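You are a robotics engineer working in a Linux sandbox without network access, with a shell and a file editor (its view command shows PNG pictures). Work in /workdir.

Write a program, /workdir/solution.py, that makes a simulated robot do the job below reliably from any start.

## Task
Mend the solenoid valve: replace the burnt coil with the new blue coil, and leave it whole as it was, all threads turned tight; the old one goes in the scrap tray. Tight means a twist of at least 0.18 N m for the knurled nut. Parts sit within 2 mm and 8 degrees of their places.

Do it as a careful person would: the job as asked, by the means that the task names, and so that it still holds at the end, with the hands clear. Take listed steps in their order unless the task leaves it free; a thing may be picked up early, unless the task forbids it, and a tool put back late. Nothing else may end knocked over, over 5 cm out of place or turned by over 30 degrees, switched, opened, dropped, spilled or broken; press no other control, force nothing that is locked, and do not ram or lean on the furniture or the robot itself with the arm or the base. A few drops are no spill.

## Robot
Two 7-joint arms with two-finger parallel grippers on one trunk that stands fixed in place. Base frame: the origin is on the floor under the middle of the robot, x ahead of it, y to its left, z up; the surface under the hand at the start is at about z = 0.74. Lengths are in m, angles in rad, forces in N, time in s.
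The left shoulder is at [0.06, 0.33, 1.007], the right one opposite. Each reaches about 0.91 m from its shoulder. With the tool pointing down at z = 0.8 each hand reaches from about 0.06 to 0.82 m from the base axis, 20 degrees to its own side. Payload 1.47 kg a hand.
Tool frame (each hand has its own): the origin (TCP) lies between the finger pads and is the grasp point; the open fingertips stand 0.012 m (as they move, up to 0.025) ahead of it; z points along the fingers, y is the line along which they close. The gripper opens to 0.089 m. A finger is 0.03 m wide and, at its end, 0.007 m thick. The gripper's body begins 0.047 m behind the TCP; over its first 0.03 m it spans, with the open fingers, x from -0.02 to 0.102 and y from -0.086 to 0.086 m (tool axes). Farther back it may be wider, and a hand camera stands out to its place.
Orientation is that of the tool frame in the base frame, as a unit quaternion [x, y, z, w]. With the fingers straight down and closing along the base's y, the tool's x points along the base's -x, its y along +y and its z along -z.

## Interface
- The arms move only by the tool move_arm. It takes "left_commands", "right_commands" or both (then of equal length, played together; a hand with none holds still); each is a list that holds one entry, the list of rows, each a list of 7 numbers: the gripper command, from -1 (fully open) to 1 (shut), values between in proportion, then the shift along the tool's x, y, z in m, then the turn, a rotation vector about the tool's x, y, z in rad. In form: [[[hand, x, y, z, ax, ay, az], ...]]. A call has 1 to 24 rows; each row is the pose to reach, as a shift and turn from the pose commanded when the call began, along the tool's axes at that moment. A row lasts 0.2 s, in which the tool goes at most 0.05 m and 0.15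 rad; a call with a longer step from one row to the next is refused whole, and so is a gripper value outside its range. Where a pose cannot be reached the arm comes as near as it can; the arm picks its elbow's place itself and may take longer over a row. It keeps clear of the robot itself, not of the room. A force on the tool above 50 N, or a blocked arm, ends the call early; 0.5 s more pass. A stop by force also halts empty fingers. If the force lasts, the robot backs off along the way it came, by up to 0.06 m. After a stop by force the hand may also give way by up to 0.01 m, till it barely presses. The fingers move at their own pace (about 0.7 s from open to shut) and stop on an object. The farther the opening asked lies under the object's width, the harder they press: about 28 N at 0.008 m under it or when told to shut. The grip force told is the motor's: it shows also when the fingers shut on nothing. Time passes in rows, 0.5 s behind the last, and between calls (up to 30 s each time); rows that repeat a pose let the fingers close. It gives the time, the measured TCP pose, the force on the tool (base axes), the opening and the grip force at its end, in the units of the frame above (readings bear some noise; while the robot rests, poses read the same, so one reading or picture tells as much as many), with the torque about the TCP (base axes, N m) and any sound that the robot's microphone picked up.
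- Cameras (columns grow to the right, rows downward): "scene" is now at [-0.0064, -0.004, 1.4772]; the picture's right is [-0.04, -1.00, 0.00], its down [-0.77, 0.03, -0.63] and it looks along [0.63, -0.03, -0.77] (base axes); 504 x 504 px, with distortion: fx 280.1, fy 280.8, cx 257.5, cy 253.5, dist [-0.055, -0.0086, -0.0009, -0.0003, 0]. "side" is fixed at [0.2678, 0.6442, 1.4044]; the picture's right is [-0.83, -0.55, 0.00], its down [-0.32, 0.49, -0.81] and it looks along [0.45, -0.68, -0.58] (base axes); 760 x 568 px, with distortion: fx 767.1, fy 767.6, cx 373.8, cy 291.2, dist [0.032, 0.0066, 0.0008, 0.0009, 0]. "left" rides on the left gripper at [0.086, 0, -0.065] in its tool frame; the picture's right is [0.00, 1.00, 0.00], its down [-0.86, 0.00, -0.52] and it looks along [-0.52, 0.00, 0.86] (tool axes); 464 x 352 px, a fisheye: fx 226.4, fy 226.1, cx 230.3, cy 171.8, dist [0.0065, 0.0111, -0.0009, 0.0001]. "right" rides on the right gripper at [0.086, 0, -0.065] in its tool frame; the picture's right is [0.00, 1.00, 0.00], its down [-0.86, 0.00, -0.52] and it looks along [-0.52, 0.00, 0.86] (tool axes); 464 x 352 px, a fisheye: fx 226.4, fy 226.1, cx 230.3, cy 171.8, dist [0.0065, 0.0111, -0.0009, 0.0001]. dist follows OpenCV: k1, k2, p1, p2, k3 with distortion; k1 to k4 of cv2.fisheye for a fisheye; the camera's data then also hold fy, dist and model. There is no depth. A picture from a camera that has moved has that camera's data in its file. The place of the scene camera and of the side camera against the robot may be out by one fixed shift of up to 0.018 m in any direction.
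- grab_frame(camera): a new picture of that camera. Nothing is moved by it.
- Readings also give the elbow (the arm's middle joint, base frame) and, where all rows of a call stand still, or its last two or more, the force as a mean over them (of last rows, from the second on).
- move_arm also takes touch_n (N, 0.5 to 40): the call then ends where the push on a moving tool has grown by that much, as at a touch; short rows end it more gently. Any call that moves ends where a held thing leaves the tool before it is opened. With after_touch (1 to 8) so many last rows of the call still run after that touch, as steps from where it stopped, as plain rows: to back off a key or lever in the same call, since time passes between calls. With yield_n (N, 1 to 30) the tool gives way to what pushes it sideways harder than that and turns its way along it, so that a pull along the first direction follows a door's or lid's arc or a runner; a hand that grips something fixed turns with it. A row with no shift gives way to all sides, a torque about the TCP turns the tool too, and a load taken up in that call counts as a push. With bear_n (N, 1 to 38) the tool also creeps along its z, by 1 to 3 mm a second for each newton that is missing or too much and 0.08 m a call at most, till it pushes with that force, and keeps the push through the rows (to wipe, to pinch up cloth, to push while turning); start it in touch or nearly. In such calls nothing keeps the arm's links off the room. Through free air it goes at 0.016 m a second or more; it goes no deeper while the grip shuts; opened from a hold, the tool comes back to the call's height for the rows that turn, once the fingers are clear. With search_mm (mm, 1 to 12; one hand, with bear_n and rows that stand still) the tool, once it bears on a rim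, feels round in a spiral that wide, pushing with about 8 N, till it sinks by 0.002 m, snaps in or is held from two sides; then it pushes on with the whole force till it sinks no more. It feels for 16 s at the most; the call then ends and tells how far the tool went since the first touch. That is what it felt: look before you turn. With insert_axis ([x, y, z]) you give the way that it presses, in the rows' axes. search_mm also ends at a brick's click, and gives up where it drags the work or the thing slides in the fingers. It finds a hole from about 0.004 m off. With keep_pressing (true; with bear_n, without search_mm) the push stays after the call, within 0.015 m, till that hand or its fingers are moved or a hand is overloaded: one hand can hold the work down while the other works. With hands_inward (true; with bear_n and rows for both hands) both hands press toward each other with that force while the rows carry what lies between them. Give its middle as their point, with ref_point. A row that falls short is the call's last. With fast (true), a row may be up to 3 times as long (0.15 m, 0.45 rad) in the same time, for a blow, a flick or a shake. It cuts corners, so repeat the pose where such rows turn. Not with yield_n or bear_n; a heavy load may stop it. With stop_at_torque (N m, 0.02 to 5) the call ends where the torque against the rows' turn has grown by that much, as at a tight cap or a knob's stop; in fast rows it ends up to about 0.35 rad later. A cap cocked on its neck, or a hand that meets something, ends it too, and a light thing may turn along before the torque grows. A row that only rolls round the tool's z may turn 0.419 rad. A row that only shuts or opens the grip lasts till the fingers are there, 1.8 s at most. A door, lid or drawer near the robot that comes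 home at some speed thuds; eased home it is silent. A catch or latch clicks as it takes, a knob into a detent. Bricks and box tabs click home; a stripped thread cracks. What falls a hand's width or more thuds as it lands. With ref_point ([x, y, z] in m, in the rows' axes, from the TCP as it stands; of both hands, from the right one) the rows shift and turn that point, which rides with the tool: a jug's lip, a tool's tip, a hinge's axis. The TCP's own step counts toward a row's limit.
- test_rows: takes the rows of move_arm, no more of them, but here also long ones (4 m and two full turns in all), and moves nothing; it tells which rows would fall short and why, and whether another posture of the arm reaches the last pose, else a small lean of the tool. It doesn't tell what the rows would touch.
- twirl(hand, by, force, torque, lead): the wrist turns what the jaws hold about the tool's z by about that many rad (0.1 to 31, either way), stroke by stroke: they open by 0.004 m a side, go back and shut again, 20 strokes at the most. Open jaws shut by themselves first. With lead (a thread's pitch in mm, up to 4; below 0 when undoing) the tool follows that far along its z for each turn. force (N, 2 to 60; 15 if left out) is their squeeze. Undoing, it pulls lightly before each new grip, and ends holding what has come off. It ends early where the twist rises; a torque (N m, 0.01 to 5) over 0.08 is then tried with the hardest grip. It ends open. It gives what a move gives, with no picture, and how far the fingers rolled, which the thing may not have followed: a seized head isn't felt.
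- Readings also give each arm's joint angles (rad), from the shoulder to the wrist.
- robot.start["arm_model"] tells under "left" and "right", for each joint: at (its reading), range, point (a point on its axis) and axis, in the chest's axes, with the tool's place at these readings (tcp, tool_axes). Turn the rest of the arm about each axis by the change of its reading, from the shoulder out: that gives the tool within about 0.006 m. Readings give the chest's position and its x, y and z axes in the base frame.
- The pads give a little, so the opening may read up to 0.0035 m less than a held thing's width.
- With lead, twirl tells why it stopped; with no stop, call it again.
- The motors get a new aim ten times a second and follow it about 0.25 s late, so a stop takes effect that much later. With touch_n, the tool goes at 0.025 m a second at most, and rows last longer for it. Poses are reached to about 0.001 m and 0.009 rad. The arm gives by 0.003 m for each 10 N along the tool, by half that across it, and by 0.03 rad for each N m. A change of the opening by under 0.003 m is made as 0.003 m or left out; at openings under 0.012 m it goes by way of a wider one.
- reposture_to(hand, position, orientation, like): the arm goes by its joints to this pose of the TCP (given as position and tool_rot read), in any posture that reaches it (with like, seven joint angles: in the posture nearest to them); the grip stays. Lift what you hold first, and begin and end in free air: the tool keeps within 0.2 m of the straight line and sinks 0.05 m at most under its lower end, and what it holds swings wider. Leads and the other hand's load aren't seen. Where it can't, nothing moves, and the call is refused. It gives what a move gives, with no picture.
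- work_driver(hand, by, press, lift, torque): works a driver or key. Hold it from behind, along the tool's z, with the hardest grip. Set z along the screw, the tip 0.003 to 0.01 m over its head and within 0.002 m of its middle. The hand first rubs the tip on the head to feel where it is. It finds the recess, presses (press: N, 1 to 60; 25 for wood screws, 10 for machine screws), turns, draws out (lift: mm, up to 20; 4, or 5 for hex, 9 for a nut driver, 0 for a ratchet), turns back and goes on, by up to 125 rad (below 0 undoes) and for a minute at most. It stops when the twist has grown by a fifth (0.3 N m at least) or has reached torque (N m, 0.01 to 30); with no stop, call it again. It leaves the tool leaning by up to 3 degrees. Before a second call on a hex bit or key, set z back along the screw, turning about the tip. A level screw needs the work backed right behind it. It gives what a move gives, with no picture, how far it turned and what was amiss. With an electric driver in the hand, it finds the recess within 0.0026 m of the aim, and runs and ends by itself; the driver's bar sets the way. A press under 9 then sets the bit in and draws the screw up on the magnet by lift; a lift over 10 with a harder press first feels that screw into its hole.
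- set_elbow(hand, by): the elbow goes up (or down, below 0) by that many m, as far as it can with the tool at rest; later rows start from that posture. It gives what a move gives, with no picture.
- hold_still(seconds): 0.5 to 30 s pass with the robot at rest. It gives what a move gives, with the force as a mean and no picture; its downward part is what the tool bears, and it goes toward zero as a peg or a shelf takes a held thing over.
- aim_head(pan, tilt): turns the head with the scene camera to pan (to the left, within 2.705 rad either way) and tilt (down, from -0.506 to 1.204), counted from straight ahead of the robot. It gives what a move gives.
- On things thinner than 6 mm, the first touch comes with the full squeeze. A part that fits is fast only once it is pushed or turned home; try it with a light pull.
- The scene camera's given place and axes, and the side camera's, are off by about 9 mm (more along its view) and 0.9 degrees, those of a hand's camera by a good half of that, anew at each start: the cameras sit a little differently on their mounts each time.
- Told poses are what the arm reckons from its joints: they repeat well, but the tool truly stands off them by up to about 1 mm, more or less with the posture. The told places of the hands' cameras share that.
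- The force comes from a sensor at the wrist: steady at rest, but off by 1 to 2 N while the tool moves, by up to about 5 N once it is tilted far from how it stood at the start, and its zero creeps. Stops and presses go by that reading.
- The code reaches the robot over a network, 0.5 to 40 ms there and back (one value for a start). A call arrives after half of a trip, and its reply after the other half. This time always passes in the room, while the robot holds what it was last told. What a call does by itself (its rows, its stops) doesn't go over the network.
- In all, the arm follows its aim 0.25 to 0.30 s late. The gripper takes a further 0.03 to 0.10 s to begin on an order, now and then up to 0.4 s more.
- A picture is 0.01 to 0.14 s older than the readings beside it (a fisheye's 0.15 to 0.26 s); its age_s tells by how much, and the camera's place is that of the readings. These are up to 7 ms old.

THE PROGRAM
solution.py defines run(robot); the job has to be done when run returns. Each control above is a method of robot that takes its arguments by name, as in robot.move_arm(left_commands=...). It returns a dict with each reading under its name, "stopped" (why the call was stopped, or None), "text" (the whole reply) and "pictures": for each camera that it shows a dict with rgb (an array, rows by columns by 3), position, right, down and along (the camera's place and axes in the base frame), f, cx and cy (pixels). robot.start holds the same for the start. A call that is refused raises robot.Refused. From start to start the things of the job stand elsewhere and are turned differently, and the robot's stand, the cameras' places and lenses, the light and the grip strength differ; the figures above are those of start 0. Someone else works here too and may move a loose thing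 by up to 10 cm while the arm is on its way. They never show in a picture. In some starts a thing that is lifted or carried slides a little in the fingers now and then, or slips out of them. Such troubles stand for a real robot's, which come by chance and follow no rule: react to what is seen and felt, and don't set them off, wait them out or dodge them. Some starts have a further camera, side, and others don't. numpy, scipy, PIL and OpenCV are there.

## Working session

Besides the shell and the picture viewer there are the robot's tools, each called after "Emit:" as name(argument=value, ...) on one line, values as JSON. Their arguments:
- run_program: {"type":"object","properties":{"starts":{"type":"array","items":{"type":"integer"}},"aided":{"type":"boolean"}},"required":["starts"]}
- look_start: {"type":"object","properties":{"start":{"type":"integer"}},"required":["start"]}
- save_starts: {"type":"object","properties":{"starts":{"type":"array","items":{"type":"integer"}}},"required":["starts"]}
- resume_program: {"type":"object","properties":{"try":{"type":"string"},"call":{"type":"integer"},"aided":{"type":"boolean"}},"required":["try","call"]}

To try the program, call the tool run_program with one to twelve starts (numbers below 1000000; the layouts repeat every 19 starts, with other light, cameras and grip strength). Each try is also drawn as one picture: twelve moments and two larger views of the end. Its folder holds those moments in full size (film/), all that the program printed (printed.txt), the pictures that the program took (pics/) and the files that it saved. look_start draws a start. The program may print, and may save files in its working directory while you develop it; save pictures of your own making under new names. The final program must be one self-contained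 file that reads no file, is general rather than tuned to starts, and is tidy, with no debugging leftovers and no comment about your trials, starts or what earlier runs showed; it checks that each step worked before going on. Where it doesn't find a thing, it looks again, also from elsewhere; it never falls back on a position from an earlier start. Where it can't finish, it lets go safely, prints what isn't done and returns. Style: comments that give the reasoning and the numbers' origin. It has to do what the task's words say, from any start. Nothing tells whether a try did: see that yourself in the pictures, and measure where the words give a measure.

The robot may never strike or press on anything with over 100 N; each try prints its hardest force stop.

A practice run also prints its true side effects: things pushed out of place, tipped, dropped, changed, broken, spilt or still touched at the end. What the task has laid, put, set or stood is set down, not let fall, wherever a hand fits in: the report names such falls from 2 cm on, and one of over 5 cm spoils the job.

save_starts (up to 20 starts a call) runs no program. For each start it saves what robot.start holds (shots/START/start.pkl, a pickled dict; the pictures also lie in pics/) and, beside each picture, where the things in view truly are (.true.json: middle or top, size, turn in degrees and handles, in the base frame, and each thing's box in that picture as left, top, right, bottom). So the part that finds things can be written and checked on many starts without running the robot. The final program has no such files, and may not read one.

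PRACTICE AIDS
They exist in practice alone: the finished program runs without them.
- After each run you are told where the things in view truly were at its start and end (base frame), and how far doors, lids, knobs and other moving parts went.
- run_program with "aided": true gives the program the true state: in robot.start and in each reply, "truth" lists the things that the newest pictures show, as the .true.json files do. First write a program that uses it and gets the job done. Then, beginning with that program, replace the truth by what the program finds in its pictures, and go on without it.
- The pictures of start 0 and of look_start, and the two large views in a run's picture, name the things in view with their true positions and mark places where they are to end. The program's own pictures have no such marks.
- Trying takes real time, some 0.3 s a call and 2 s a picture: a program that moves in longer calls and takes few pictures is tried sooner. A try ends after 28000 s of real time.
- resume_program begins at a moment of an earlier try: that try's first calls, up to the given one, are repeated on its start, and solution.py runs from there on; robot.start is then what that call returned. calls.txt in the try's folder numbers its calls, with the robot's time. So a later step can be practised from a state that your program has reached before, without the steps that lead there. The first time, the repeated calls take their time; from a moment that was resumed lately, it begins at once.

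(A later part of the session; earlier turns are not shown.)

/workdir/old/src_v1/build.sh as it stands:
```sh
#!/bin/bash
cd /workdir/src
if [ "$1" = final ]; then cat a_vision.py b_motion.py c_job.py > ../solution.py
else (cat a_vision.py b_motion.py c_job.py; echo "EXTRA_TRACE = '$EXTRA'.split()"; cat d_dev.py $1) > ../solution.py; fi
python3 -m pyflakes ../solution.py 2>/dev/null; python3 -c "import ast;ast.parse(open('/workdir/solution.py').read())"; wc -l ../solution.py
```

Emit:
run_program(starts=[2030,2031,2032,2033,2034,2035], aided=true)

```text
start 2030: the program ran to its end; ended at 1248 s after 910 calls; force stops 0; side effects: none; picture: runs/045_start2030/film.png
truly, at the start (base frame, m): grey coil middle [0.67, 0.251, 0.801], turned -90.0 degrees; blue coil middle [0.665, 0.058, 0.761], turned 102.0 degrees; clamp bridge middle [0.677, 0.215, 0.838], turned -90.0 degrees; knurled nut middle [0.677, 0.251, 0.84], turned -90.0 degrees; knurled nut middle [0.677, 0.179, 0.84], turned -90.0 degrees; burnt coil middle [0.67, 0.179, 0.801], turned -90.0 degrees; scrap tray inside top [0.617, -0.091, 0.744], turned -101.0 degrees; scrap tray middle [0.617, -0.091, 0.755], turned -101.0 degrees
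truly, at the end (base frame, m): grey coil middle [0.67, 0.251, 0.801], turned -90.0 degrees; blue coil middle [0.67, 0.179, 0.801], turned -89.0 degrees; clamp bridge middle [0.677, 0.216, 0.838], turned -90.0 degrees; knurled nut middle [0.677, 0.251, 0.84], turned -17.0 degrees; knurled nut middle [0.677, 0.179, 0.84], turned 12.0 degrees; burnt coil middle [0.614, -0.092, 0.765], turned -105.0 degrees; scrap tray inside top [0.617, -0.091, 0.744], turned -101.0 degrees; ribbed parts board middle [0.677, 0.445, 0.75], turned -90.0 degrees; scrap tray middle [0.617, -0.091, 0.755], turned -101.0 degrees
The valve is mended.

start 2031: the program ran to its end; ended at 1276 s after 926 calls; force stops 0; side effects: none; picture: runs/045_start2031/film.png
truly, at the start (base frame, m): grey coil middle [0.57, 0.151, 0.801], turned -90.0 degrees; blue coil middle [0.639, 0.017, 0.761], turned -108.0 degrees; clamp bridge middle [0.577, 0.115, 0.838], turned -90.0 degrees; knurled nut middle [0.577, 0.151, 0.84], turned -90.0 degrees; knurled nut middle [0.577, 0.079, 0.84], turned -90.0 degrees; burnt coil middle [0.57, 0.079, 0.801], turned -90.0 degrees; scrap tray inside top [0.468, -0.073, 0.744], turned -119.0 degrees; scrap tray middle [0.468, -0.073, 0.755], turned -119.0 degrees; ribbed parts board middle [0.577, 0.345, 0.75], turned -90.0 degrees
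truly, at the end (base frame, m): grey coil middle [0.57, 0.151, 0.801], turned -90.0 degrees; blue coil middle [0.57, 0.079, 0.801], turned -90.0 degrees; clamp bridge middle [0.577, 0.115, 0.838], turned -90.0 degrees; knurled nut middle [0.577, 0.151, 0.84], turned 8.0 degrees; knurled nut middle [0.577, 0.079, 0.84], turned 12.0 degrees; burnt coil middle [0.469, -0.071, 0.765], turned -105.0 degrees; scrap tray inside top [0.468, -0.073, 0.744], turned -119.0 degrees; ribbed parts board middle [0.577, 0.345, 0.75], turned -90.0 degrees; scrap tray middle [0.468, -0.073, 0.755], turned -119.0 degrees
The valve is mended.

start 2032: the program ran to its end; ended at 1370 s after 993 calls; force stops 0; side effects: none; picture: runs/045_start2032/film.png
truly, at the start (base frame, m): grey coil middle [0.62, 0.101, 0.801], turned -90.0 degrees; blue coil middle [0.713, 0.046, 0.761], turned -30.0 degrees; clamp bridge middle [0.627, 0.065, 0.838], turned -90.0 degrees; knurled nut middle [0.627, 0.101, 0.84], turned -90.0 degrees; knurled nut middle [0.627, 0.029, 0.84], turned -90.0 degrees; burnt coil middle [0.62, 0.029, 0.801], turned -90.0 degrees; scrap tray inside top [0.475, -0.105, 0.744], turned -57.0 degrees; scrap tray middle [0.475, -0.105, 0.755], turned -57.0 degrees
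truly, at the end (base frame, m): grey coil middle [0.62, 0.101, 0.801], turned -90.0 degrees; blue coil middle [0.62, 0.028, 0.801], turned -90.0 degrees; clamp bridge middle [0.627, 0.065, 0.838], turned -90.0 degrees; knurled nut middle [0.627, 0.101, 0.84], turned 12.0 degrees; knurled nut middle [0.627, 0.029, 0.84], turned 35.0 degrees; burnt coil middle [0.474, -0.106, 0.765], turned -105.0 degrees; scrap tray inside top [0.475, -0.105, 0.744], turned -57.0 degrees; ribbed parts board middle [0.627, 0.295, 0.75], turned -90.0 degrees; scrap tray middle [0.475, -0.105, 0.755], turned -57.0 degrees
Trying again: the new coil slipped out of the fingers.
The valve is mended.

start 2033: the program ran to its end; ended at 1287 s after 942 calls; force stops 0; side effects: none; picture: runs/045_start2033/film.png
truly, at the start (base frame, m): grey coil middle [0.62, 0.151, 0.801], turned -90.0 degrees; blue coil middle [0.716, 0.081, 0.761], turned 28.0 degrees; clamp bridge middle [0.627, 0.115, 0.838], turned -90.0 degrees; knurled nut middle [0.627, 0.151, 0.84], turned -90.0 degrees; knurled nut middle [0.627, 0.079, 0.84], turned -90.0 degrees; burnt coil middle [0.62, 0.079, 0.801], turned -90.0 degrees; scrap tray inside top [0.61, -0.075, 0.744], turned -111.0 degrees; ribbed parts board middle [0.627, 0.345, 0.75], turned -90.0 degrees; valve leaflet middle [0.864, 0.191, 0.873], turned -90.0 degrees; scrap tray middle [0.61, -0.075, 0.755], turned -111.0 degrees
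truly, at the end (base frame, m): grey coil middle [0.62, 0.151, 0.801], turned -90.0 degrees; blue coil middle [0.62, 0.079, 0.801], turned -91.0 degrees; clamp bridge middle [0.628, 0.115, 0.838], turned -90.0 degrees; knurled nut middle [0.627, 0.151, 0.84], turned -17.0 degrees; knurled nut middle [0.627, 0.079, 0.84], turned -17.0 degrees; burnt coil middle [0.607, -0.075, 0.765], turned -90.0 degrees; scrap tray inside top [0.61, -0.075, 0.744], turned -111.0 degrees; ribbed parts board middle [0.627, 0.345, 0.75], turned -90.0 degrees; scrap tray middle [0.61, -0.075, 0.755], turned -111.0 degrees
Trying again: the nut slipped out of the fingers.
The valve is mended.

start 2034: the program ran to its end; ended at 1592 s after 1127 calls; force stops 0; side effects: none; picture: runs/045_start2034/film.png
truly, at the start (base frame, m): grey coil middle [0.62, 0.201, 0.801], turned -90.0 degrees; blue coil middle [0.687, 0.003, 0.761], turned -109.0 degrees; clamp bridge middle [0.627, 0.165, 0.838], turned -90.0 degrees; knurled nut middle [0.627, 0.201, 0.84], turned -90.0 degrees; knurled nut middle [0.627, 0.129, 0.84], turned -90.0 degrees; burnt coil middle [0.62, 0.129, 0.801], turned -90.0 degrees; scrap tray inside top [0.561, -0.16, 0.744], turned -82.0 degrees; scrap tray middle [0.561, -0.16, 0.755], turned -82.0 degrees; ribbed parts board middle [0.627, 0.395, 0.75], turned -90.0 degrees
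truly, at the end (base frame, m): grey coil middle [0.62, 0.201, 0.801], turned -90.0 degrees; blue coil middle [0.62, 0.13, 0.801], turned -88.0 degrees; clamp bridge middle [0.627, 0.165, 0.838], turned -90.0 degrees; knurled nut middle [0.627, 0.201, 0.84], turned -17.0 degrees; knurled nut middle [0.627, 0.129, 0.84], turned 12.0 degrees; burnt coil middle [0.567, -0.166, 0.765], turned -105.0 degrees; scrap tray inside top [0.562, -0.16, 0.744], turned -83.0 degrees; ribbed parts board middle [0.627, 0.395, 0.75], turned -90.0 degrees; scrap tray middle [0.562, -0.16, 0.755], turned -83.0 degrees
Trying again: the new coil slipped out of the fingers.
Trying again: the new coil slipped out of the fingers.
The valve is mended.

start 2035: the program ran to its end; ended at 1320 s after 930 calls; force stops 0; side effects: none; picture: runs/045_start2035/film.png
truly, at the start (base frame, m): grey coil middle [0.67, 0.051, 0.801], turned -90.0 degrees; blue coil middle [0.701, -0.168, 0.761], turned 50.0 degrees; clamp bridge middle [0.677, 0.015, 0.838], turned -90.0 degrees; knurled nut middle [0.677, 0.051, 0.84], turned -90.0 degrees; knurled nut middle [0.677, -0.021, 0.84], turned -90.0 degrees; burnt coil middle [0.67, -0.021, 0.801], turned -90.0 degrees; scrap tray inside top [0.568, -0.242, 0.744], turned -89.0 degrees; scrap tray middle [0.568, -0.242, 0.755], turned -89.0 degrees
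truly, at the end (base frame, m): grey coil middle [0.67, 0.051, 0.801], turned -90.0 degrees; blue coil middle [0.67, -0.021, 0.801], turned -89.0 degrees; clamp bridge middle [0.677, 0.015, 0.838], turned -90.0 degrees; knurled nut middle [0.677, 0.051, 0.84], turned 13.0 degrees; knurled nut middle [0.677, -0.021, 0.84], turned -47.0 degrees; burnt coil middle [0.557, -0.247, 0.765], turned -105.0 degrees; scrap tray inside top [0.568, -0.242, 0.744], turned -89.0 degrees; scrap tray middle [0.568, -0.242, 0.755], turned -89.0 degrees; ribbed parts board middle [0.677, 0.245, 0.75], turned -90.0 degrees
The valve is mended.
```

```bash
cd /workdir; grep -h UNDO runs/045_start*/dev.txt; for f in runs/045_start*/torque.txt; do echo $f; cat $f | head -20; done
```

```text
UNDO 0 0:5 0:20 0:25 1:34 2:29 4:22 5:17 7:12 9:7 11:6 13:6 14:4 16:5 18:4 20:3 21:3 23:3 25:3 26:3 28:3 30:2 32:2 34:2 35:3 37:4 39:3 40:3 42:3 44:3 45:3
UNDO 1 1:26 1:23 1:19 1:20 1:18 1:14 1:12 1:6 1:12 1:20 2:30 3:24 5:23 7:21 8:18 10:17 12:7 14:6 15:7 17:9 19:5 21:7 22:6 24:3 26:5 27:4 29:4 31:3 33:3 34:3
UNDO 0 0:8 0:6 0:19 0:29 1:29 3:21 4:20 6:17 8:10 10:12 11:5 13:6 15:5 17:3 18:4 20:4 22:4 24:3 25:4 27:4 29:4 30:3 32:4 34:2 36:4 37:5 39:5 41:3 43:4 44:4
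UNDO 1 1:25 3:26 5:22 7:15 9:16 10:16 12:10 14:10 15:7 17:9 19:7 21:6 22:4 24:4 26:4 27:3 29:4 31:3 33:2 35:2 36:2 38:2 40:1 41:2 43:1 45:2 47:2 48:3 50:1 52:2
UNDO 0 1:32 2:21 4:21 6:16 8:13 9:12 11:9 13:5 14:3 16:3 18:3 19:3 21:3 23:2 25:3 26:1 28:1 30:2 32:2 33:2 35:2 37:1 39:3 40:2 42:2 44:3 46:1 47:3 49:3 51:2
UNDO 1 0:6 0:19 0:25 1:25 3:27 5:25 7:20 8:16 10:15 11:13 13:11 15:12 17:8 19:8 20:5 22:5 24:4 25:4 27:4 29:4 31:3 32:4 34:4 36:3 38:3 39:2 41:2 43:2 44:3 46:3
UNDO 0 0:24 0:18 0:16 0:13 0:9 0:6 0:5 0:9 0:28 2:30 4:19 5:12 7:19 8:8 10:16 12:15 13:8 15:3 17:8 19:8 20:6 22:5 24:4 26:4 27:4 29:3 31:5 32:3 34:3 36:2
UNDO 1 0:24 0:9 0:14 0:14 0:13 0:12 0:7 0:14 0:25 0:32 2:22 3:28 5:26 7:24 9:20 10:19 12:9 14:14 15:12 17:5 19:10 21:8 22:5 24:4 26:5 28:2 29:5 31:3 33:4 35:4
UNDO 0 0:8 1:13 1:12 1:6 1:17 1:26 1:33 3:25 5:21 6:15 8:12 10:13 12:8 13:5 15:4 17:5 18:3 20:3 22:3 24:2 25:2 27:3 29:3 30:1 32:4 34:2 36:3 37:3 39:3 41:3
UNDO 1 0:25 0:25 0:18 0:19 0:18 1:14 1:13 1:7 1:19 1:25 2:25 3:21 5:22 7:17 9:17 11:14 12:9 14:9 16:4 17:4 19:5 21:3 23:5 24:6 26:5 28:4 30:4 31:3 33:3 35:3
UNDO 0 0:12 0:8 0:6 0:21 1:29 1:32 3:20 5:18 6:16 8:11 10:9 12:6 13:6 15:4 17:3 19:3 20:3 22:3 24:3 26:3 27:3 29:3 31:3 33:3 34:3 36:3 38:3 39:3 41:3 43:2
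UNDO 1 0:18 0:13 0:15 0:7 0:5 0:21 0:27 1:26 3:27 5:23 7:20 8:14 10:13 12:15 13:13 15:10 17:7 19:9 20:7 22:7 24:6 26:5 27:5 29:4 31:4 33:4 34:3 36:2 38:3 39:3
runs/045_start2030/torque.txt
735 -1.257 -0.03 0.0343 0.0
736 -1.255 -0.02 0.0534 0.0
737 -1.255 -0.03 0.0534 0.0
739 -1.255 -0.02 0.0335 0.3
740 -1.251 -0.03 0.0335 0.1
741 -1.251 -0.02 0.0335 0.1
742 -1.251 -0.02 0.0335 0.1
743 -1.255 -0.02 0.0335 0.1
744 -1.248 -0.02 0.0335 0.0
745 -1.248 -0.02 0.0335 0.2
746 -1.248 -0.03 0.0335 0.0
747 -1.248 -0.02 0.0335 0.0
748 -1.248 -0.02 0.0335 0.0
749 -0.602 -0.03 0.0335 0.0
750 -0.602 -0.01 0.0285 27.8
751 -0.625 0.04 0.0285 27.7
752 -0.654 0.03 0.0285 28.0
753 -0.681 0.04 0.0285 27.5
754 -0.705 0.1 0.0285 27.6
755 -0.737 0.16 0.0285 28.4
runs/045_start2031/torque.txt
742 -1.004 -0.01 0.034 0.0
743 -1.004 0.0 0.0541 0.0
744 -1.004 0.0 0.0541 0.1
746 -1.0 -0.01 0.034 0.1
747 -0.995 0.01 0.034 0.1
748 -1.0 0.0 0.034 0.1
749 -0.998 0.0 0.034 0.0
750 -0.99 0.0 0.034 0.0
751 -0.998 -0.01 0.034 0.0
752 -0.986 0.0 0.034 0.0
753 -0.335 -0.01 0.034 0.0
754 -0.335 0.0 0.0284 28.2
755 -0.36 0.04 0.0284 28.0
756 -0.391 0.04 0.0284 27.2
757 -0.415 0.09 0.0284 27.8
758 -0.445 0.06 0.0284 28.2
759 -0.471 0.14 0.0284 28.1
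760 -0.501 0.15 0.0281 27.5
761 -0.527 0.08 0.0281 27.8
762 -0.562 0.04 0.0281 28.5
runs/045_start2032/torque.txt
828 -0.983 0.0 0.0343 0.1
829 -0.983 -0.01 0.0542 0.1
830 -0.983 -0.01 0.0542 0.1
832 -0.983 -0.01 0.0343 0.1
833 -0.99 -0.01 0.0343 0.0
834 -0.983 -0.01 0.0343 0.0
835 -0.99 0.0 0.0343 0.1
836 -0.99 -0.01 0.0343 0.1
837 -0.984 -0.01 0.0343 0.0
838 -0.976 0.0 0.0343 0.0
839 -0.976 0.0 0.0343 0.1
840 -0.99 -0.01 0.0343 0.0
841 -0.984 0.0 0.0343 0.0
842 -0.328 -0.01 0.0343 0.0
843 -0.328 0.08 0.0283 28.3
844 -0.349 0.13 0.028 27.8
845 -0.377 0.11 0.028 28.0
846 -0.41 0.06 0.028 28.3
847 -0.431 0.13 0.0276 28.3
848 -0.457 0.22 0.0276 28.1
runs/045_start2033/torque.txt
775 -1.056 0.0 0.0345 0.1
776 -1.056 -0.01 0.0545 0.1
777 -1.056 0.0 0.0545 0.1
779 -1.052 0.0 0.0345 0.0
780 -1.051 -0.01 0.0345 0.0
781 -1.065 -0.01 0.0345 0.0
782 -1.054 0.0 0.0345 0.1
783 -1.063 0.0 0.0345 0.0
784 -1.058 0.0 0.0345 0.1
785 -1.051 0.0 0.0345 0.1
786 -1.051 0.0 0.0345 0.0
787 -1.056 0.0 0.0345 0.0
788 -1.049 0.0 0.0345 0.1
789 -0.405 -0.01 0.0345 0.0
790 -0.405 0.03 0.0275 27.8
791 -0.426 0.03 0.0275 27.7
792 -0.456 0.13 0.0275 27.2
793 -0.476 0.07 0.0275 28.2
794 -0.508 0.15 0.0275 27.5
795 -0.536 0.21 0.0275 28.0
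runs/045_start2034/torque.txt
955 -1.164 0.0 0.034 0.0
956 -1.168 0.0 0.0541 0.0
957 -1.168 0.0 0.0541 0.0
959 -1.168 0.0 0.034 0.1
960 -1.173 0.0 0.034 0.1
961 -1.164 0.0 0.034 0.2
962 -1.173 0.0 0.034 0.1
963 -1.173 0.0 0.034 0.1
964 -1.168 -0.01 0.034 0.1
965 -1.159 0.0 0.034 0.0
966 -1.161 0.0 0.034 0.1
967 -1.169 0.0 0.034 0.0
968 -1.168 0.0 0.034 0.0
969 -0.513 0.0 0.034 0.1
970 -0.511 0.03 0.0284 28.3
971 -0.531 0.15 0.0284 28.4
972 -0.56 0.21 0.0284 27.9
973 -0.59 0.18 0.0284 27.8
974 -0.62 0.17 0.0284 28.4
975 -0.646 0.15 0.0281 28.3
runs/045_start2035/torque.txt
748 -0.506 0.0 0.0339 0.1
750 -1.049 -0.01 0.0339 0.0
751 -1.047 -0.01 0.0539 0.1
752 -1.047 -0.01 0.0539 0.0
754 -1.047 -0.01 0.0339 0.2
755 -1.045 0.0 0.0339 0.1
756 -1.052 -0.01 0.0339 0.1
757 -1.042 -0.01 0.0339 0.1
758 -1.045 -0.01 0.0339 0.1
759 -1.042 0.0 0.0339 0.0
760 -1.042 0.0 0.0339 0.0
761 -1.051 -0.01 0.0339 0.1
762 -1.037 -0.01 0.0339 0.1
763 -1.042 -0.01 0.0339 0.1
764 -1.702 -0.01 0.0339 0.0
765 -1.702 -0.02 0.0283 28.4
766 -1.677 0.08 0.0283 27.7
767 -1.646 0.1 0.0283 27.4
768 -1.623 0.13 0.0283 27.8
769 -1.59 0.15 0.0283 28.5
```

```bash
cd /workdir; cat src/build.sh; wc -l src/*.py; cat src/c_job.py
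```

```text
#!/bin/bash
cd /workdir/src
F="a_vision.py b_motion.py c_bench.py c_job.py"
if [ "$1" = final ]; then cat $F > ../solution.py
else cat $F d_dev.py $1 > ../solution.py; fi
python3 -m pyflakes ../solution.py 2>/dev/null; python3 -c "import ast;ast.parse(open('/workdir/solution.py').read())"; wc -l ../solution.py
  404 src/a_vision.py
  250 src/b_motion.py
  393 src/c_bench.py
  573 src/c_job.py
  163 src/d_dev.py
 1783 total


# ---------------------------------------------------------------------------------- handling parts

TILTS = np.arange(-40, 91, 10) * DEGREE  # beyond these, the camera or the wrist meets the table
BETWEEN_ARMS = np.array([0.45, 0.0, 0.0])  # where both reach with ease

# A way to take a part: offset is its foot in the tool's axes, opening that of the fingers on the way down.
Grasp = namedtuple('Grasp', 'arm yaw tilt offset width opening')


def cheapest(ways):
    """Of pairs (cost, way), the way with the least finite cost, or None."""
    return min((way for way in ways if way[0] < np.inf), key=lambda way: way[0], default=(0, None))[1]


class Handler(Bench):
    """Takes parts, sets them down, and rights them after a fall.

    Costs only rank the ways to do a thing. A touch is 3 N, just over the force sensor's error in
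    motion; moves that should meet nothing stop at 8 N, or at 12 N where a part is drawn off a stem.
    """

    def plain_grasp(self, arm, part, yaw):
        """From straight above. The small parts get less play, for they sit close to others."""
        play = 0.006 if part in (NUT, RING) else 0.012
        return Grasp(arm, yaw, 0.0, (fingertips(part.width) + part.tips) * UP, part.width, part.width + play)

    def has_room(self, heights, grasp, foot):
        """Whether the arm can come down to the grasp, with the part's foot there, and meet nothing."""
        arm, yaw, tilt = grasp[:3]
        place = foot - hand_axes(yaw, tilt) @ grasp.offset
        if not (arm.reaches(place, yaw, tilt) and arm.reaches(place + 0.03 * UP, yaw, tilt)):
            return False
        hand = np.vstack([finger_points(grasp.opening), BODY_POINTS])
        return self.clearance(heights, hand, place, yaw, tilt) > -0.0005

    def plan(self, thing, arms, goal=None, goal_yaw=None):
        """The best plain grasp of an upright part that also lets it be put at goal, or None."""
        part, heights, ways = thing.part, self.heights(thing), []
        here = np.maximum(heights, self.relief([thing])) if part.period > PI else heights  # a connector is in the way
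        for rank, arm in enumerate(arms):
            for yaw in thing.yaw + np.array([-PI / 2, PI / 2]) if part is BRIDGE else ALL_ROUND:
                grasp = self.plain_grasp(arm, part, yaw)
                if self.has_room(here, grasp, thing.foot):
                    cost = 3 * rank + arm.awkwardness(thing.foot, yaw) + 3 * thing.failures(yaw, 0)
                    if goal is not None:
                        cost += self.end_yaw(heights, grasp, thing, goal, goal_yaw)[0]
                    if part is NEW_COIL:  # the camera should see the connector
                        cost += 4 * max(0, abs(wrap(yaw + PI - thing.yaw)) - 1.0)
                    ways.append((cost, grasp))
        return cheapest(ways)

    def end_yaw(self, heights, grasp, thing, goal, goal_yaw=None):
        """The hand's easiest yaw for putting the part at goal, turned to goal_yaw: (awkwardness, yaw)."""
        yaws = ALL_ROUND
        if goal_yaw is not None and thing.part.period:
            yaws = grasp.yaw + goal_yaw - thing.yaw + np.arange(0, 2 * PI, thing.part.period)
        ways = sorted((grasp.arm.awkwardness(goal, yaw), yaw) for yaw in yaws)
        return next((way for way in ways if self.has_room(heights, grasp._replace(yaw=way[1]), goal)), (np.inf, None))

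    def any_grasps(self, thing, heights):
        """All ways to take a part however it lies, each with a cost for a scant or slanting hold.

        The tips go up to 9 mm past the grip's point, and it may be up to 10 mm aside on the pads.
        """
        # It may lie on something that is not on the map.
        heights = np.maximum(np.maximum(heights, self.relief([thing])), thing.points()[:, 2].min() - self.table)
        up, depths, asides = thing.axes[:, 2], (0.009, 0.005, 0.001), (0, -0.005, 0.005, -0.01, 0.01)
        for rank, (point, across, width) in enumerate(thing.part.grips):
            if across is None:
                yaws = ALL_ROUND[::2] if abs(up[2]) > 0.9 else direction(up) + np.array([0, PI])
            else:
                line = thing.axes @ across
                yaws = direction(line) + np.array([-PI / 2, PI / 2]) if abs(line[2]) < 0.6 else []
            for arm, yaw, tilt, depth, aside in product(self.arms, yaws, TILTS, depths, asides):
                offset = [aside, 0, fingertips(width) - depth] - thing.axes @ point @ hand_axes(yaw, tilt)
                for play in (0.016, 0.008):
                    grasp = Grasp(arm, yaw, tilt, offset, width, width + play)
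                    if self.has_room(heights, grasp, thing.foot):
                        hold = 0.05 * rank + 20 * (abs(aside) - depth - play) + 2 * thing.failures(yaw, tilt)
                        yield hold + 0.2 * abs(tilt) + 0.05 * arm.awkwardness(thing.foot, yaw), grasp
                        break

    def reach_for(self, thing, grasp):
        """Brings the open fingers round the part, after a last look from just above it."""
        arm, yaw, tilt, part = grasp.arm, grasp.yaw, grasp.tilt, thing.part
        lowest = (finger_points(grasp.opening) - grasp.offset) @ hand_axes(yaw, tilt)[2] + thing.foot[2]
        above = thing.points()[:, 2].max() + 0.010 - lowest.min()  # lifts the fingers 10 mm over its top
        place = thing.foot - hand_axes(yaw, tilt) @ grasp.offset
        self.travel(arm, arm.within_reach(place + (above + 0.01) * UP, yaw, tilt), yaw, tilt)
        yaw = arm.yaw
        if not thing.lost and (part is NUT or not thing.seated):
            arm.grip(grasp.opening + 0.02)  # out of the camera's way
            if thing.seated:
                seen = part.measure_height(arm.look(), thing.foot, 0.0)
            else:
                seen = part.measure(arm.look(), thing.foot, thing.yaw, 0.008, self.swing(arm, thing))
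            if not seen:
                raise thing.went_astray('is no longer where it was seen')
            yaw += wrap(seen.yaw - thing.yaw) * (part is BRIDGE)
            thing.stand(at_height(thing.foot, seen.foot[2]) if thing.seated else seen.foot, seen.yaw)
        arm.grip(grasp.opening)
        place = thing.foot - hand_axes(yaw, tilt) @ grasp.offset
        arm.settle(place + above * UP, yaw, tilt)
        # The ring is only 5 mm thick, so the fingers feel for what it lies on and rise from there.
        if arm.rise(-above - 0.003 * (part is RING), 3):
            if arm.place[2] > place[2] + 0.004:
                raise thing.went_astray('could not be reached by the fingers')
            place[2] = arm.place[2] + 0.0008
        arm.settle(place, yaw, tilt)

    def swing(self, arm, thing):
        """How far a part's yaw is searched from close by. A finger hides a connector that points aside."""
        hidden = thing.part.period > PI and abs(wrap(arm.yaw + PI - thing.yaw)) > 70 * DEGREE
        return 0.0 if hidden else 10 * DEGREE

    def pinch(self, arm, thing, width):
        """Shuts the fingers on a part. The pads give, so the opening may read 3.5 mm less than its width."""
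        arm.grip(thing.part.shut)
        if not -0.0036 < arm.read('grip_width') - width < 0.002:
            raise thing.went_astray('was missed by the fingers')

    def lift(self, arm):
        """Lifts the held part off the table, or clear of the studs, unless something holds it back."""
        thing = arm.held
        bottom = thing.points()[:, 2].min() - self.table
        near_studs = apart(thing.foot, self.middle) < STEM_GAP / 2 + thing.part.radius
        if arm.rise(max(0.015, near_studs * (STUD_TOP + 0.008 - bottom)), 12):
            arm.held = None
            raise thing.went_astray('does not come free')
        thing.seated = False

    def take(self, thing, grasp):
        """Grips a part, notes how it sits in the fingers, and lifts it."""
        arm = grasp.arm
        thing.failed.append(hand_axes(grasp.yaw, grasp.tilt))  # until it has worked
        self.reach_for(thing, grasp)
        self.pinch(arm, thing, grasp.width)
        arm.attach(thing)
        if not (thing.lost or thing.seated):
            # The fingers have pushed it about. While it still stands on the table, its height is known.
            seen = thing.part.measure(arm.look(), thing.foot, thing.yaw, 0.008, self.swing(arm, thing))
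            if seen:
                thing.stand(seen.foot, seen.yaw)
                arm.attach(thing)
        self.lift(arm)
        thing.failed.clear()

    def let_go(self, arm):
        """Opens, and lifts the fingers 15 mm above the part."""
        thing, arm.held = arm.held, None
        arm.grip(arm.held_width + 0.008)
        tips = arm.place[2] + (finger_points(arm.opening) @ arm.axes[2]).min()
        arm.rise(thing.points()[:, 2].max() + 0.015 - tips, 8)

    def set_down(self, arm, spot, yaw, tilt=0.0):
        """Lowers the held part over a spot until it touches, and lets go if that is at the spot's height."""
        thing = arm.held
        load = arm.load() @ hand_axes(yaw, tilt).T
        place = spot - at_height(load.mean(0), load[:, 2].min())
        self.travel(arm, arm.within_reach(place + 0.04 * UP, yaw, tilt), yaw, tilt)
        touched = arm.move(place - 0.01 * UP, touch_n=3)
        if not touched or arm.place[2] > place[2] + 0.011:  # it may have slid in the fingers by that much
            arm.rise(0.03, 8)
            return False
        self.let_go(arm)
        thing.foot = thing.foot - (thing.points()[:, 2].min() - spot[2]) * UP
        return True

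    def free_spot(self, arm, wanted, tilt):
        """The bare spot nearest to wanted at which the held part can be set down, and the hand's yaw there.

        The fingers need 40 mm round the part, and the hand, which turns, 125 mm from anything tall.
        """
        heights, stretch = self.heights(), arm.stretch(GRID + (self.table + 0.03) * UP)
        usable = (CELL * ndimage.distance_transform_edt(self.bare & (heights == 0)) > arm.held.part.radius + 0.04)
        usable &= CELL * ndimage.distance_transform_edt(heights < 0.06) > 0.125
        usable &= (NEAREST + 0.04 < stretch) & (stretch < REACH - 0.06)
        load = arm.load() @ hand_axes(0, tilt).T
        hand = BODY_POINTS @ hand_axes(0, tilt).T - at_height(load.mean(0), load[:, 2].min())  # from the spot, at yaw 0
        # A tilted hand has to point to the side; see Arm.reaches.
        rolls = (PI / 2, 3 * PI / 2) if tilt else (np.clip(arm.roll(wanted, arm.yaw), PI / 2, 3 * PI / 2),)
        for spot in sorted(GRID[::4, ::4][usable[::4, ::4]] + self.table * UP, key=lambda spot: apart(spot, wanted)):
            for roll in sorted(rolls, key=lambda roll: abs(roll - arm.roll(spot, arm.yaw))):
                yaw = arm.bearing(spot) + roll
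                clear = np.all(hand[:, 2] > heights[cells(spot + hand @ spin(yaw).T)] + 0.005)
                if clear and arm.reaches(spot + 0.05 * UP, yaw, tilt):
                    return spot, yaw
        raise Stuck(f'there is no room to set the {arm.held.name} down')

    def put_aside(self, arm, near=None, tilt=0.0):
        """Sets the held part down near a given place, or else just in front of the valve."""
        wanted = self.middle - 0.17 * heading(arm.bearing(self.middle)) if near is None else near
        for _ in range(4):
            spot, yaw = self.free_spot(arm, wanted, tilt)
            if self.set_down(arm, spot, yaw, tilt):
                return
            self.bare[footprint(spot, 0, (0.03, 0.03))] = False  # something is in the way there
        raise Stuck(f'the {arm.held.name} could not be set down')

    def righting(self, thing, heights):
        """The best grasp of a part however it lies, and the tilt of the hand that then makes it most
        upright; None if there is none. The part has to reach the table before the hand does, or
        at most 4 mm after the fingertips."""
        ups, corners, ways = np.array([hand_axes(0, tilt)[2] for tilt in TILTS]), np.vstack(thing.part.solids), []
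        for cost, grasp in self.any_grasps(thing, heights):
            turn = hand_axes(grasp.yaw, grasp.tilt).T @ thing.axes
            shapes = grasp.offset + corners @ turn.T, finger_points(grasp.width), BODY_POINTS
            bottom, fingers, body = ((points @ ups.T).min(0) for points in shapes)
            lean = np.arccos(np.clip(ups @ turn[:, 2], -1, 1))
            costs = cost + 3 * np.maximum(lean, 5 * DEGREE) + 0.2 * abs(TILTS) + 100 * np.maximum(bottom - fingers, 0)
            costs[(fingers < bottom - 0.004) | (body < bottom + 0.006)] = np.inf
            ways.append((costs.min(), (grasp, TILTS[costs.argmin()])))
        return cheapest(ways)

    def shift(self, thing):
        """Takes a part however it lies and sets it down between the arms, as upright as it gets.

        Where there is no room for the fingers, a loose neighbour is shifted in its stead. Failing
        that, the map's margins are given up bit by bit; the fingers stop at a touch anyway.
        """
        loose = [other for other in self.things
                 if other is thing or not (other.seated or self.in_tray(other)) and apart(other.foot, thing.foot) < 0.1]
        for margin, other in product((1, 3, 5), sorted(loose, key=lambda other: apart(other.foot, thing.foot))):
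            way = self.righting(other, ndimage.minimum_filter(self.heights(other), margin))
            if way:
                break
        else:
            raise Stuck(f'the {thing.name} lies where no hand can take it')
        (grasp, tilt), was_upright = way, other.upright
        self.take(other, grasp)
        self.put_aside(grasp.arm, BETWEEN_ARMS, tilt)
        self.park(grasp.arm)  # tilting has moved its elbow
        other.lost = not was_upright
        if was_upright:
            other.stand(at_height(other.foot, self.table), other.yaw)

    def check_seat(self, arm, thing):
        """Looks whether the part sits on its seat (a nut: anywhere on its stud), and notes that."""
        seat, yaw = self.seat(arm, thing)
        shot = arm.look()
        if thing.part is NUT:
            seen = NUT.measure_height(shot, at_height(seat, thing.foot[2]), yaw)
        else:
            seen = thing.part.measure(shot, seat, yaw, 0.008)
        thing.seated = bool(seen) and apart(seen.foot, seat) < 0.002  # the task's tolerance
        if thing.seated:
            thing.stand(at_height(seat, seen.foot[2]), yaw)
            thing.lost = False
        return thing.seated

    def recover(self, thing):
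        """Sees to it that a lost part stands on the table again, unless it is where it belongs."""
        self.find_tray(self.nearest(self.tray[0]))  # it may have been moved, and a part may lie against it
< truncated lines 268-277 >
...self.check_seat(arm, thing)):
                self.shift(thing)
            if not thing.lost:
                return
        raise Stuck(f'the {thing.name} could not be stood upright')

    def fetch(self, thing, arms, goal=None, goal_yaw=None):
        """Takes an upright part with one of these arms so that it can be put at goal.

        What none of them reaches both here and there is first stood between the two arms.
        """
        for _ in range(3):
            if not thing.seated:
                in_reach = arms[0].stretch(thing.foot + 0.1 * UP) < REACH
                self.locate(thing, arms[0] if in_reach else self.nearest(thing.foot))
            grasp = self.plan(thing, arms, goal, goal_yaw)
            if grasp:
                self.take(thing, grasp)
                return grasp._replace(yaw=grasp.arm.yaw)
            self.shift(thing)
        raise Stuck(f'the {thing.name} is out of reach')


# ---------------------------------------------------------------------------------- the job

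STROKE = 80 * DEGREE  # the fingers' swing about a nut; farther round they would meet the bridge's handle
# In N m. The twist grows by 0.018 a degree, so TWIST lies 9 degrees past the task's 0.18; the pads
# slip at about 0.4, which the thread bears. LEAST_TWIST is the task's figure plus the readings' chatter.
TWIST, LEAST_TWIST = 0.35, 0.24
TRIES = 12  # at one step


class Job(Handler):
    """The work on the valve."""

    def worker(self, thing):
        """The arm for a part's seat: the nearer one to the valve, if it reaches."""
        place = at_height(self.seat(self.arms[0], thing)[0], self.table + STUD_TOP + 0.055)
        return self.arms[0] if self.arms[0].stretch(place) <= REACH else self.nearest(place)

    def bring(self, arm, foot, yaw):
        """Brings the held part's foot to a place just over the studs, with the hand at that yaw."""
        thing = arm.held
        self.travel(arm, foot + 0.01 * UP - hand_axes(yaw) @ arm.offset, yaw)
        seen = thing.part.measure_height(arm.look(), thing.foot, thing.yaw)
        if seen and abs(seen.foot[2] - thing.foot[2]) > 0.0015:  # it has slid down in the fingers
            thing.foot = at_height(thing.foot, seen.foot[2])
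            arm.attach(thing)
        arm.settle(foot - hand_axes(yaw) @ arm.offset, arm.yaw)

    def turn_held(self, arm, by, rows, **options):
        """Turns the held part about its own axis, wherever that is in the fingers."""
        foot, yaws = arm.held.foot, np.linspace(arm.yaw, arm.yaw + by, rows + 1)[1:]
        return arm.play([(arm.opening, foot - hand_axes(yaw) @ arm.offset, yaw, 0.0) for yaw in yaws], **options)

    def find_slot(self, arm, seat):
        """The coil's connector has to go between two lugs, 8 mm high, with 1.5 degrees of play each way.
        It is swung to and fro on them, bearing lightly, until it sinks."""
        for way in np.repeat([1, -1, 1], [5, 15, 20]):
            if arm.held.foot[2] < seat[2] + 0.005:
                return
            self.turn_held(arm, way * 1.25 * DEGREE, 3, bear_n=4)

    def fit(self, arm, seat, yaw):
        """Lowers the held part over the studs to its seat.

        Where it sticks, the hand presses and gives way sideways; failing that, it feels round for
        the hole. It counts as down within 2.5 mm, which allows for an unseen slide in the fingers.
        """
        thing = arm.held
        self.bring(arm, at_height(seat, self.table + STUD_TOP + 0.005), yaw)
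        for _ in range(4):
            arm.rise(seat[2] - 0.005 - thing.foot[2], 5)
            if thing.foot[2] > seat[2] + 0.001:
                arm.move(arm.place, rest=7, bear_n=8, yield_n=1)
            if thing.foot[2] < seat[2] + 0.0025:
                return
            if thing.part is NEW_COIL and thing.foot[2] < seat[2] + 0.012:
                self.find_slot(arm, seat)
            else:
                arm.move(arm.place, rest=1, bear_n=8, search_mm=4)
        self.lift(arm)
        raise Mishap(f'the {thing.name} does not go onto the stem')

    # ------------------------------------------------------------------------------ threads

    def reach_for_nut(self, nut):
        """Brings the open fingers round a nut that is on its stud; returns the arm."""
        arm = self.worker(nut)
        nut.foot = at_height(self.seat(arm, nut)[0], nut.foot[2])
        self.reach_for(nut, self.plain_grasp(arm, NUT, self.nut_yaw(arm)))
        return arm

    def stroke(self, arm, nut, turn, **options):
        """Opens, swings back, grips the nut and turns it, following its thread. Returns the force
        before the grip, and whether the twist ended the turn."""
        def rows(opening, start, end, count):
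            return [(opening, step[:3], step[3], 0.0) for step in np.linspace(start, end, count + 1)[1:]]

        grasp = self.plain_grasp(arm, NUT, self.nut_yaw(arm) - turn / 2)
        here, back = (np.r_[nut.foot + grasp.offset, yaw] for yaw in (arm.yaw, grasp.yaw))
        slacken = rows(arm.opening, here, here, 1)  # a pull is given up before the fingers open
        arm.play(slacken + rows(grasp.opening, here, here, 1) + rows(grasp.opening, here, back, 4))
        force = arm.read('ft_force')
        self.pinch(arm, nut, NUT.width)
        end = back + [0, 0, PITCH * turn / (2 * PI), turn]
        count = 10 if options else 4  # a stop takes effect 0.25 s late, so a turn that may be stopped goes slowly
        stopped = arm.play(rows(arm.opening, back, end, count), **options)
        nut.foot = nut.foot + PITCH * (arm.yaw - grasp.yaw) / (2 * PI) * UP
        return force, stopped

    def comes_off(self, arm, force):
        """Pulls 3 mm on a gripped nut: a thread answers with 5 to 8 N, a free nut with under 1 N."""
        arm.move(arm.place + 0.003 * UP, rest=2)
        return np.linalg.norm(arm.read('ft_force') - force) < 2.5

    def remove_nut(self, nut):
        """Undoes a nut stroke by stroke, and never lets go before a pull shows that it is still on its thread."""
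        if nut.seated:
            arm = self.reach_for_nut(nut)
            # Its six turns take 27 strokes.
            if not any(self.comes_off(arm, self.stroke(arm, nut, STROKE)[0]) for _ in range(45)):
                raise Stuck('a nut does not come off')
            nut.foot = nut.foot + 0.003 * UP
            self.pinch(arm, nut, NUT.width)
            arm.attach(nut)
            self.lift(arm)
            self.put_aside(arm)

    def start_nut(self, nut):
        """Presses a nut on its stud, turns it, and lets go only once a pull shows that the thread has caught.

        It catches from about 2 mm off, so further tries are made nearly that far to each side.
        """
        arm = self.worker(nut)
        top, yaw = at_height(self.seat(arm, nut)[0], self.table + STUD_TOP), self.nut_yaw(arm) + STROKE / 2
        self.fetch(nut, [arm], top + 0.01 * UP)
        for aside in 0.0015 * np.array([(0, 0, 0), (0, 0, 0), (1, 0, 0), (-1, 0, 0), (0, 1, 0), (0, -1, 0)]):
            self.bring(arm, top + aside + 0.004 * UP, yaw)
            force = arm.read('ft_force')
            arm.rise(-0.012, 5)
            arm.move(arm.place - 0.001 * UP)
            self.turn_held(arm, -STROKE, 12, stop_at_torque=0.2)
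            if not self.comes_off(arm, force):
                arm.move(arm.place - 0.002 * UP)
                self.let_go(arm)
                nut.foot, nut.seated = top - 0.001 * UP, True
                return
        raise Mishap('the nut does not catch its thread')

    def install_nut(self, nut):
        """Turns a nut down its stud until it meets the bridge: a twist of half the tight one, within
        two turns of the seat's height."""
        if not nut.seated:
            self.start_nut(nut)
        arm = self.reach_for_nut(nut)
        for _ in range(40):
            _, stopped = self.stroke(arm, nut, -STROKE, stop_at_torque=0.1)
            if stopped and nut.foot[2] < self.table + NUT_SEAT + 2 * PITCH:
                nut.foot[2] = self.table + NUT_SEAT
                self.open_and_rise(arm)
                return
        raise nut.went_astray('does not come down on the bridge')

    def tighten(self, nut):
        """Turns a seated nut in steps of 0.03 rad, each of which adds some 0.03 N m, until it is tight.

        The knurl makes the twist chatter by 0.06 N m, so three readings in a row are averaged.
        Where the pads slip all through the stroke, the most that they have given counts.
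        """
        arm = self.reach_for_nut(nut)
        place, middle, free = arm.place, self.nut_yaw(arm), arm.opening
        for grips in range(3):
            arm.move(place, middle + STROKE / 2 - 0.06 * grips, rest=1)  # a new grip meets other teeth
            zero, felt, most = arm.read('ft_torque')[2], [0.0, 0.0], 0.0
            self.pinch(arm, nut, NUT.width)
            while most < TWIST and arm.yaw > middle - STROKE / 2:
                arm.move(place, arm.yaw - 0.03)
                felt.append(arm.read('ft_torque')[2] - zero)
                most = max(most, np.mean(felt[-3:]))
            arm.grip(free)
            if most >= LEAST_TWIST:
                arm.move(place, middle)
                self.open_and_rise(arm)
                return
        raise Mishap('the nut does not get tight')

    # ------------------------------------------------------------------------------ the other steps

    def find_new_coil(self):
        """Finds it before anything is taken apart."""
        if self.new_coil not in self.things:
            places = next(filter(None, (self.candidates(self.new_coil, shot) for shot in self.sweep())), None)
            if not places:
                raise Stuck('the new coil was not found')
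            self.new_coil.foot = places[0]
            self.things.append(self.new_coil)
        self.locate(self.new_coil, self.nearest(self.new_coil.foot))

    def take_off(self, thing, arms, goal=None):
        """As fetch, for a part that may still be on the valve; each arm has its own idea of where that is."""
        if thing.seated:
            grasp = self.plan(thing, arms, goal) or self.plan(thing, self.arms)
            if grasp:
                thing.stand(*self.seat(grasp.arm, thing))
        return self.fetch(thing, arms, goal)

    def remove(self, thing):
        """Takes a part off the valve and lays it on the table."""
        if thing.seated:
            self.put_aside(self.take_off(thing, [self.worker(thing)]).arm)

    def scrap(self):
        """Stands the burnt coil in the tray, and looks whether the tray is indeed round it."""
        coil = self.old_coil
        if not self.in_tray(coil):
            floor = at_height(self.tray[0], self.table + TRAY_FLOOR)
            grasp = self.take_off(coil, self.arms, floor)
            done = self.set_down(grasp.arm, floor, self.end_yaw(self.heights(), grasp, coil, floor)[1])
            if not done:
                self.put_aside(grasp.arm)
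            self.find_tray(grasp.arm)
            if not self.in_tray(coil):
                raise Mishap('the scrap tray is no longer where it was seen')

    def install(self, thing):
        """Puts a part on its seat, and looks whether it sits there."""
        if not thing.seated:
            arm = self.worker(thing)
            seat, yaw = self.seat(arm, thing)
            grasp = self.fetch(thing, [arm], seat, yaw)
            _, hand_yaw = self.end_yaw(self.heights(), grasp, thing, seat, yaw)
            if hand_yaw is None:
                raise Mishap(f'the {thing.name} has turned in the fingers')
            self.fit(arm, seat, hand_yaw)
            self.let_go(arm)
            arm.grip(arm.opening + 0.02)
            if not self.check_seat(arm, thing):
                raise thing.went_astray('does not sit right')

    def open_and_rise(self, arm):
        arm.grip(min(arm.read('grip_width') + 0.006, WIDEST))
        arm.rise(0.04, 8)

    def back_off(self):
        """Sets down what is held, and raises an empty hand."""
        for arm in self.arms:
            if arm.held:
                thing = arm.held
                self.put_aside(arm)
                thing.lost = True  # it may have turned in the fingers
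            elif not arm.parked:
                self.open_and_rise(arm)

    def attempt(self, step):
        """Does a step. After a mishap, all is first brought back to a known state."""
        for tries in range(TRIES):
            try:
                if tries:
                    self.back_off()
                for arm in self.arms:
                    # The elbow drifts out of the arm's plane as the hand works; see Arm.park.
                    if self.things and abs(arm.read('joint angles')[2]) > 0.45:
                        self.park(arm)
                for thing in self.things:
                    if thing.lost:
                        self.recover(thing)
                return step()
            except (Mishap, self.robot.Refused) as mishap:
                print(f'Trying again: {mishap}.')
                reason = mishap
        raise Stuck(reason)

    def steps(self):
        """What is to be done, in order. The parts are only known once the first step is done."""
        return [('find the valve', self.survey),
                ('find the scrap tray', self.find_tray),
                ('find the new coil', self.find_new_coil),
                ('take off the first nut', lambda: self.remove_nut(self.nuts[0])),
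                ('take off the second nut', lambda: self.remove_nut(self.nuts[1])),
                ('take off the bridge', lambda: self.remove(self.bridge)),
                ('take off the seal ring', lambda: self.remove(self.ring)),
                ('put the burnt coil in the scrap tray', self.scrap),
                ('fit the new coil', lambda: self.install(self.new_coil)),
                ('fit the seal ring', lambda: self.install(self.ring)),
                ('fit the bridge', lambda: self.install(self.bridge)),
                ('screw on the first nut', lambda: self.install_nut(self.nuts[0])),
                ('screw on the second nut', lambda: self.install_nut(self.nuts[1])),
                ('tighten the first nut', lambda: self.tighten(self.nuts[0])),
                ('tighten the second nut', lambda: self.tighten(self.nuts[1]))]


def run(robot):
    """Does the steps in order; however they end, all is set down and the hands are cleared."""
    job = Job(robot)
    steps = job.steps()
    try:
        while steps:
            job.attempt(steps[0][1])
            steps.pop(0)
        print('The valve is mended.')
    except Stuck as reason:
        print(f'Stopped, because {reason}. Not done: {"; ".join(words for words, _ in steps)}.')
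    try:
        job.back_off()
        for arm in job.arms:
            job.park(arm)
    except (Mishap, Stuck, robot.Refused) as reason:
        print(f'The hands could not be cleared: {reason}.')
```

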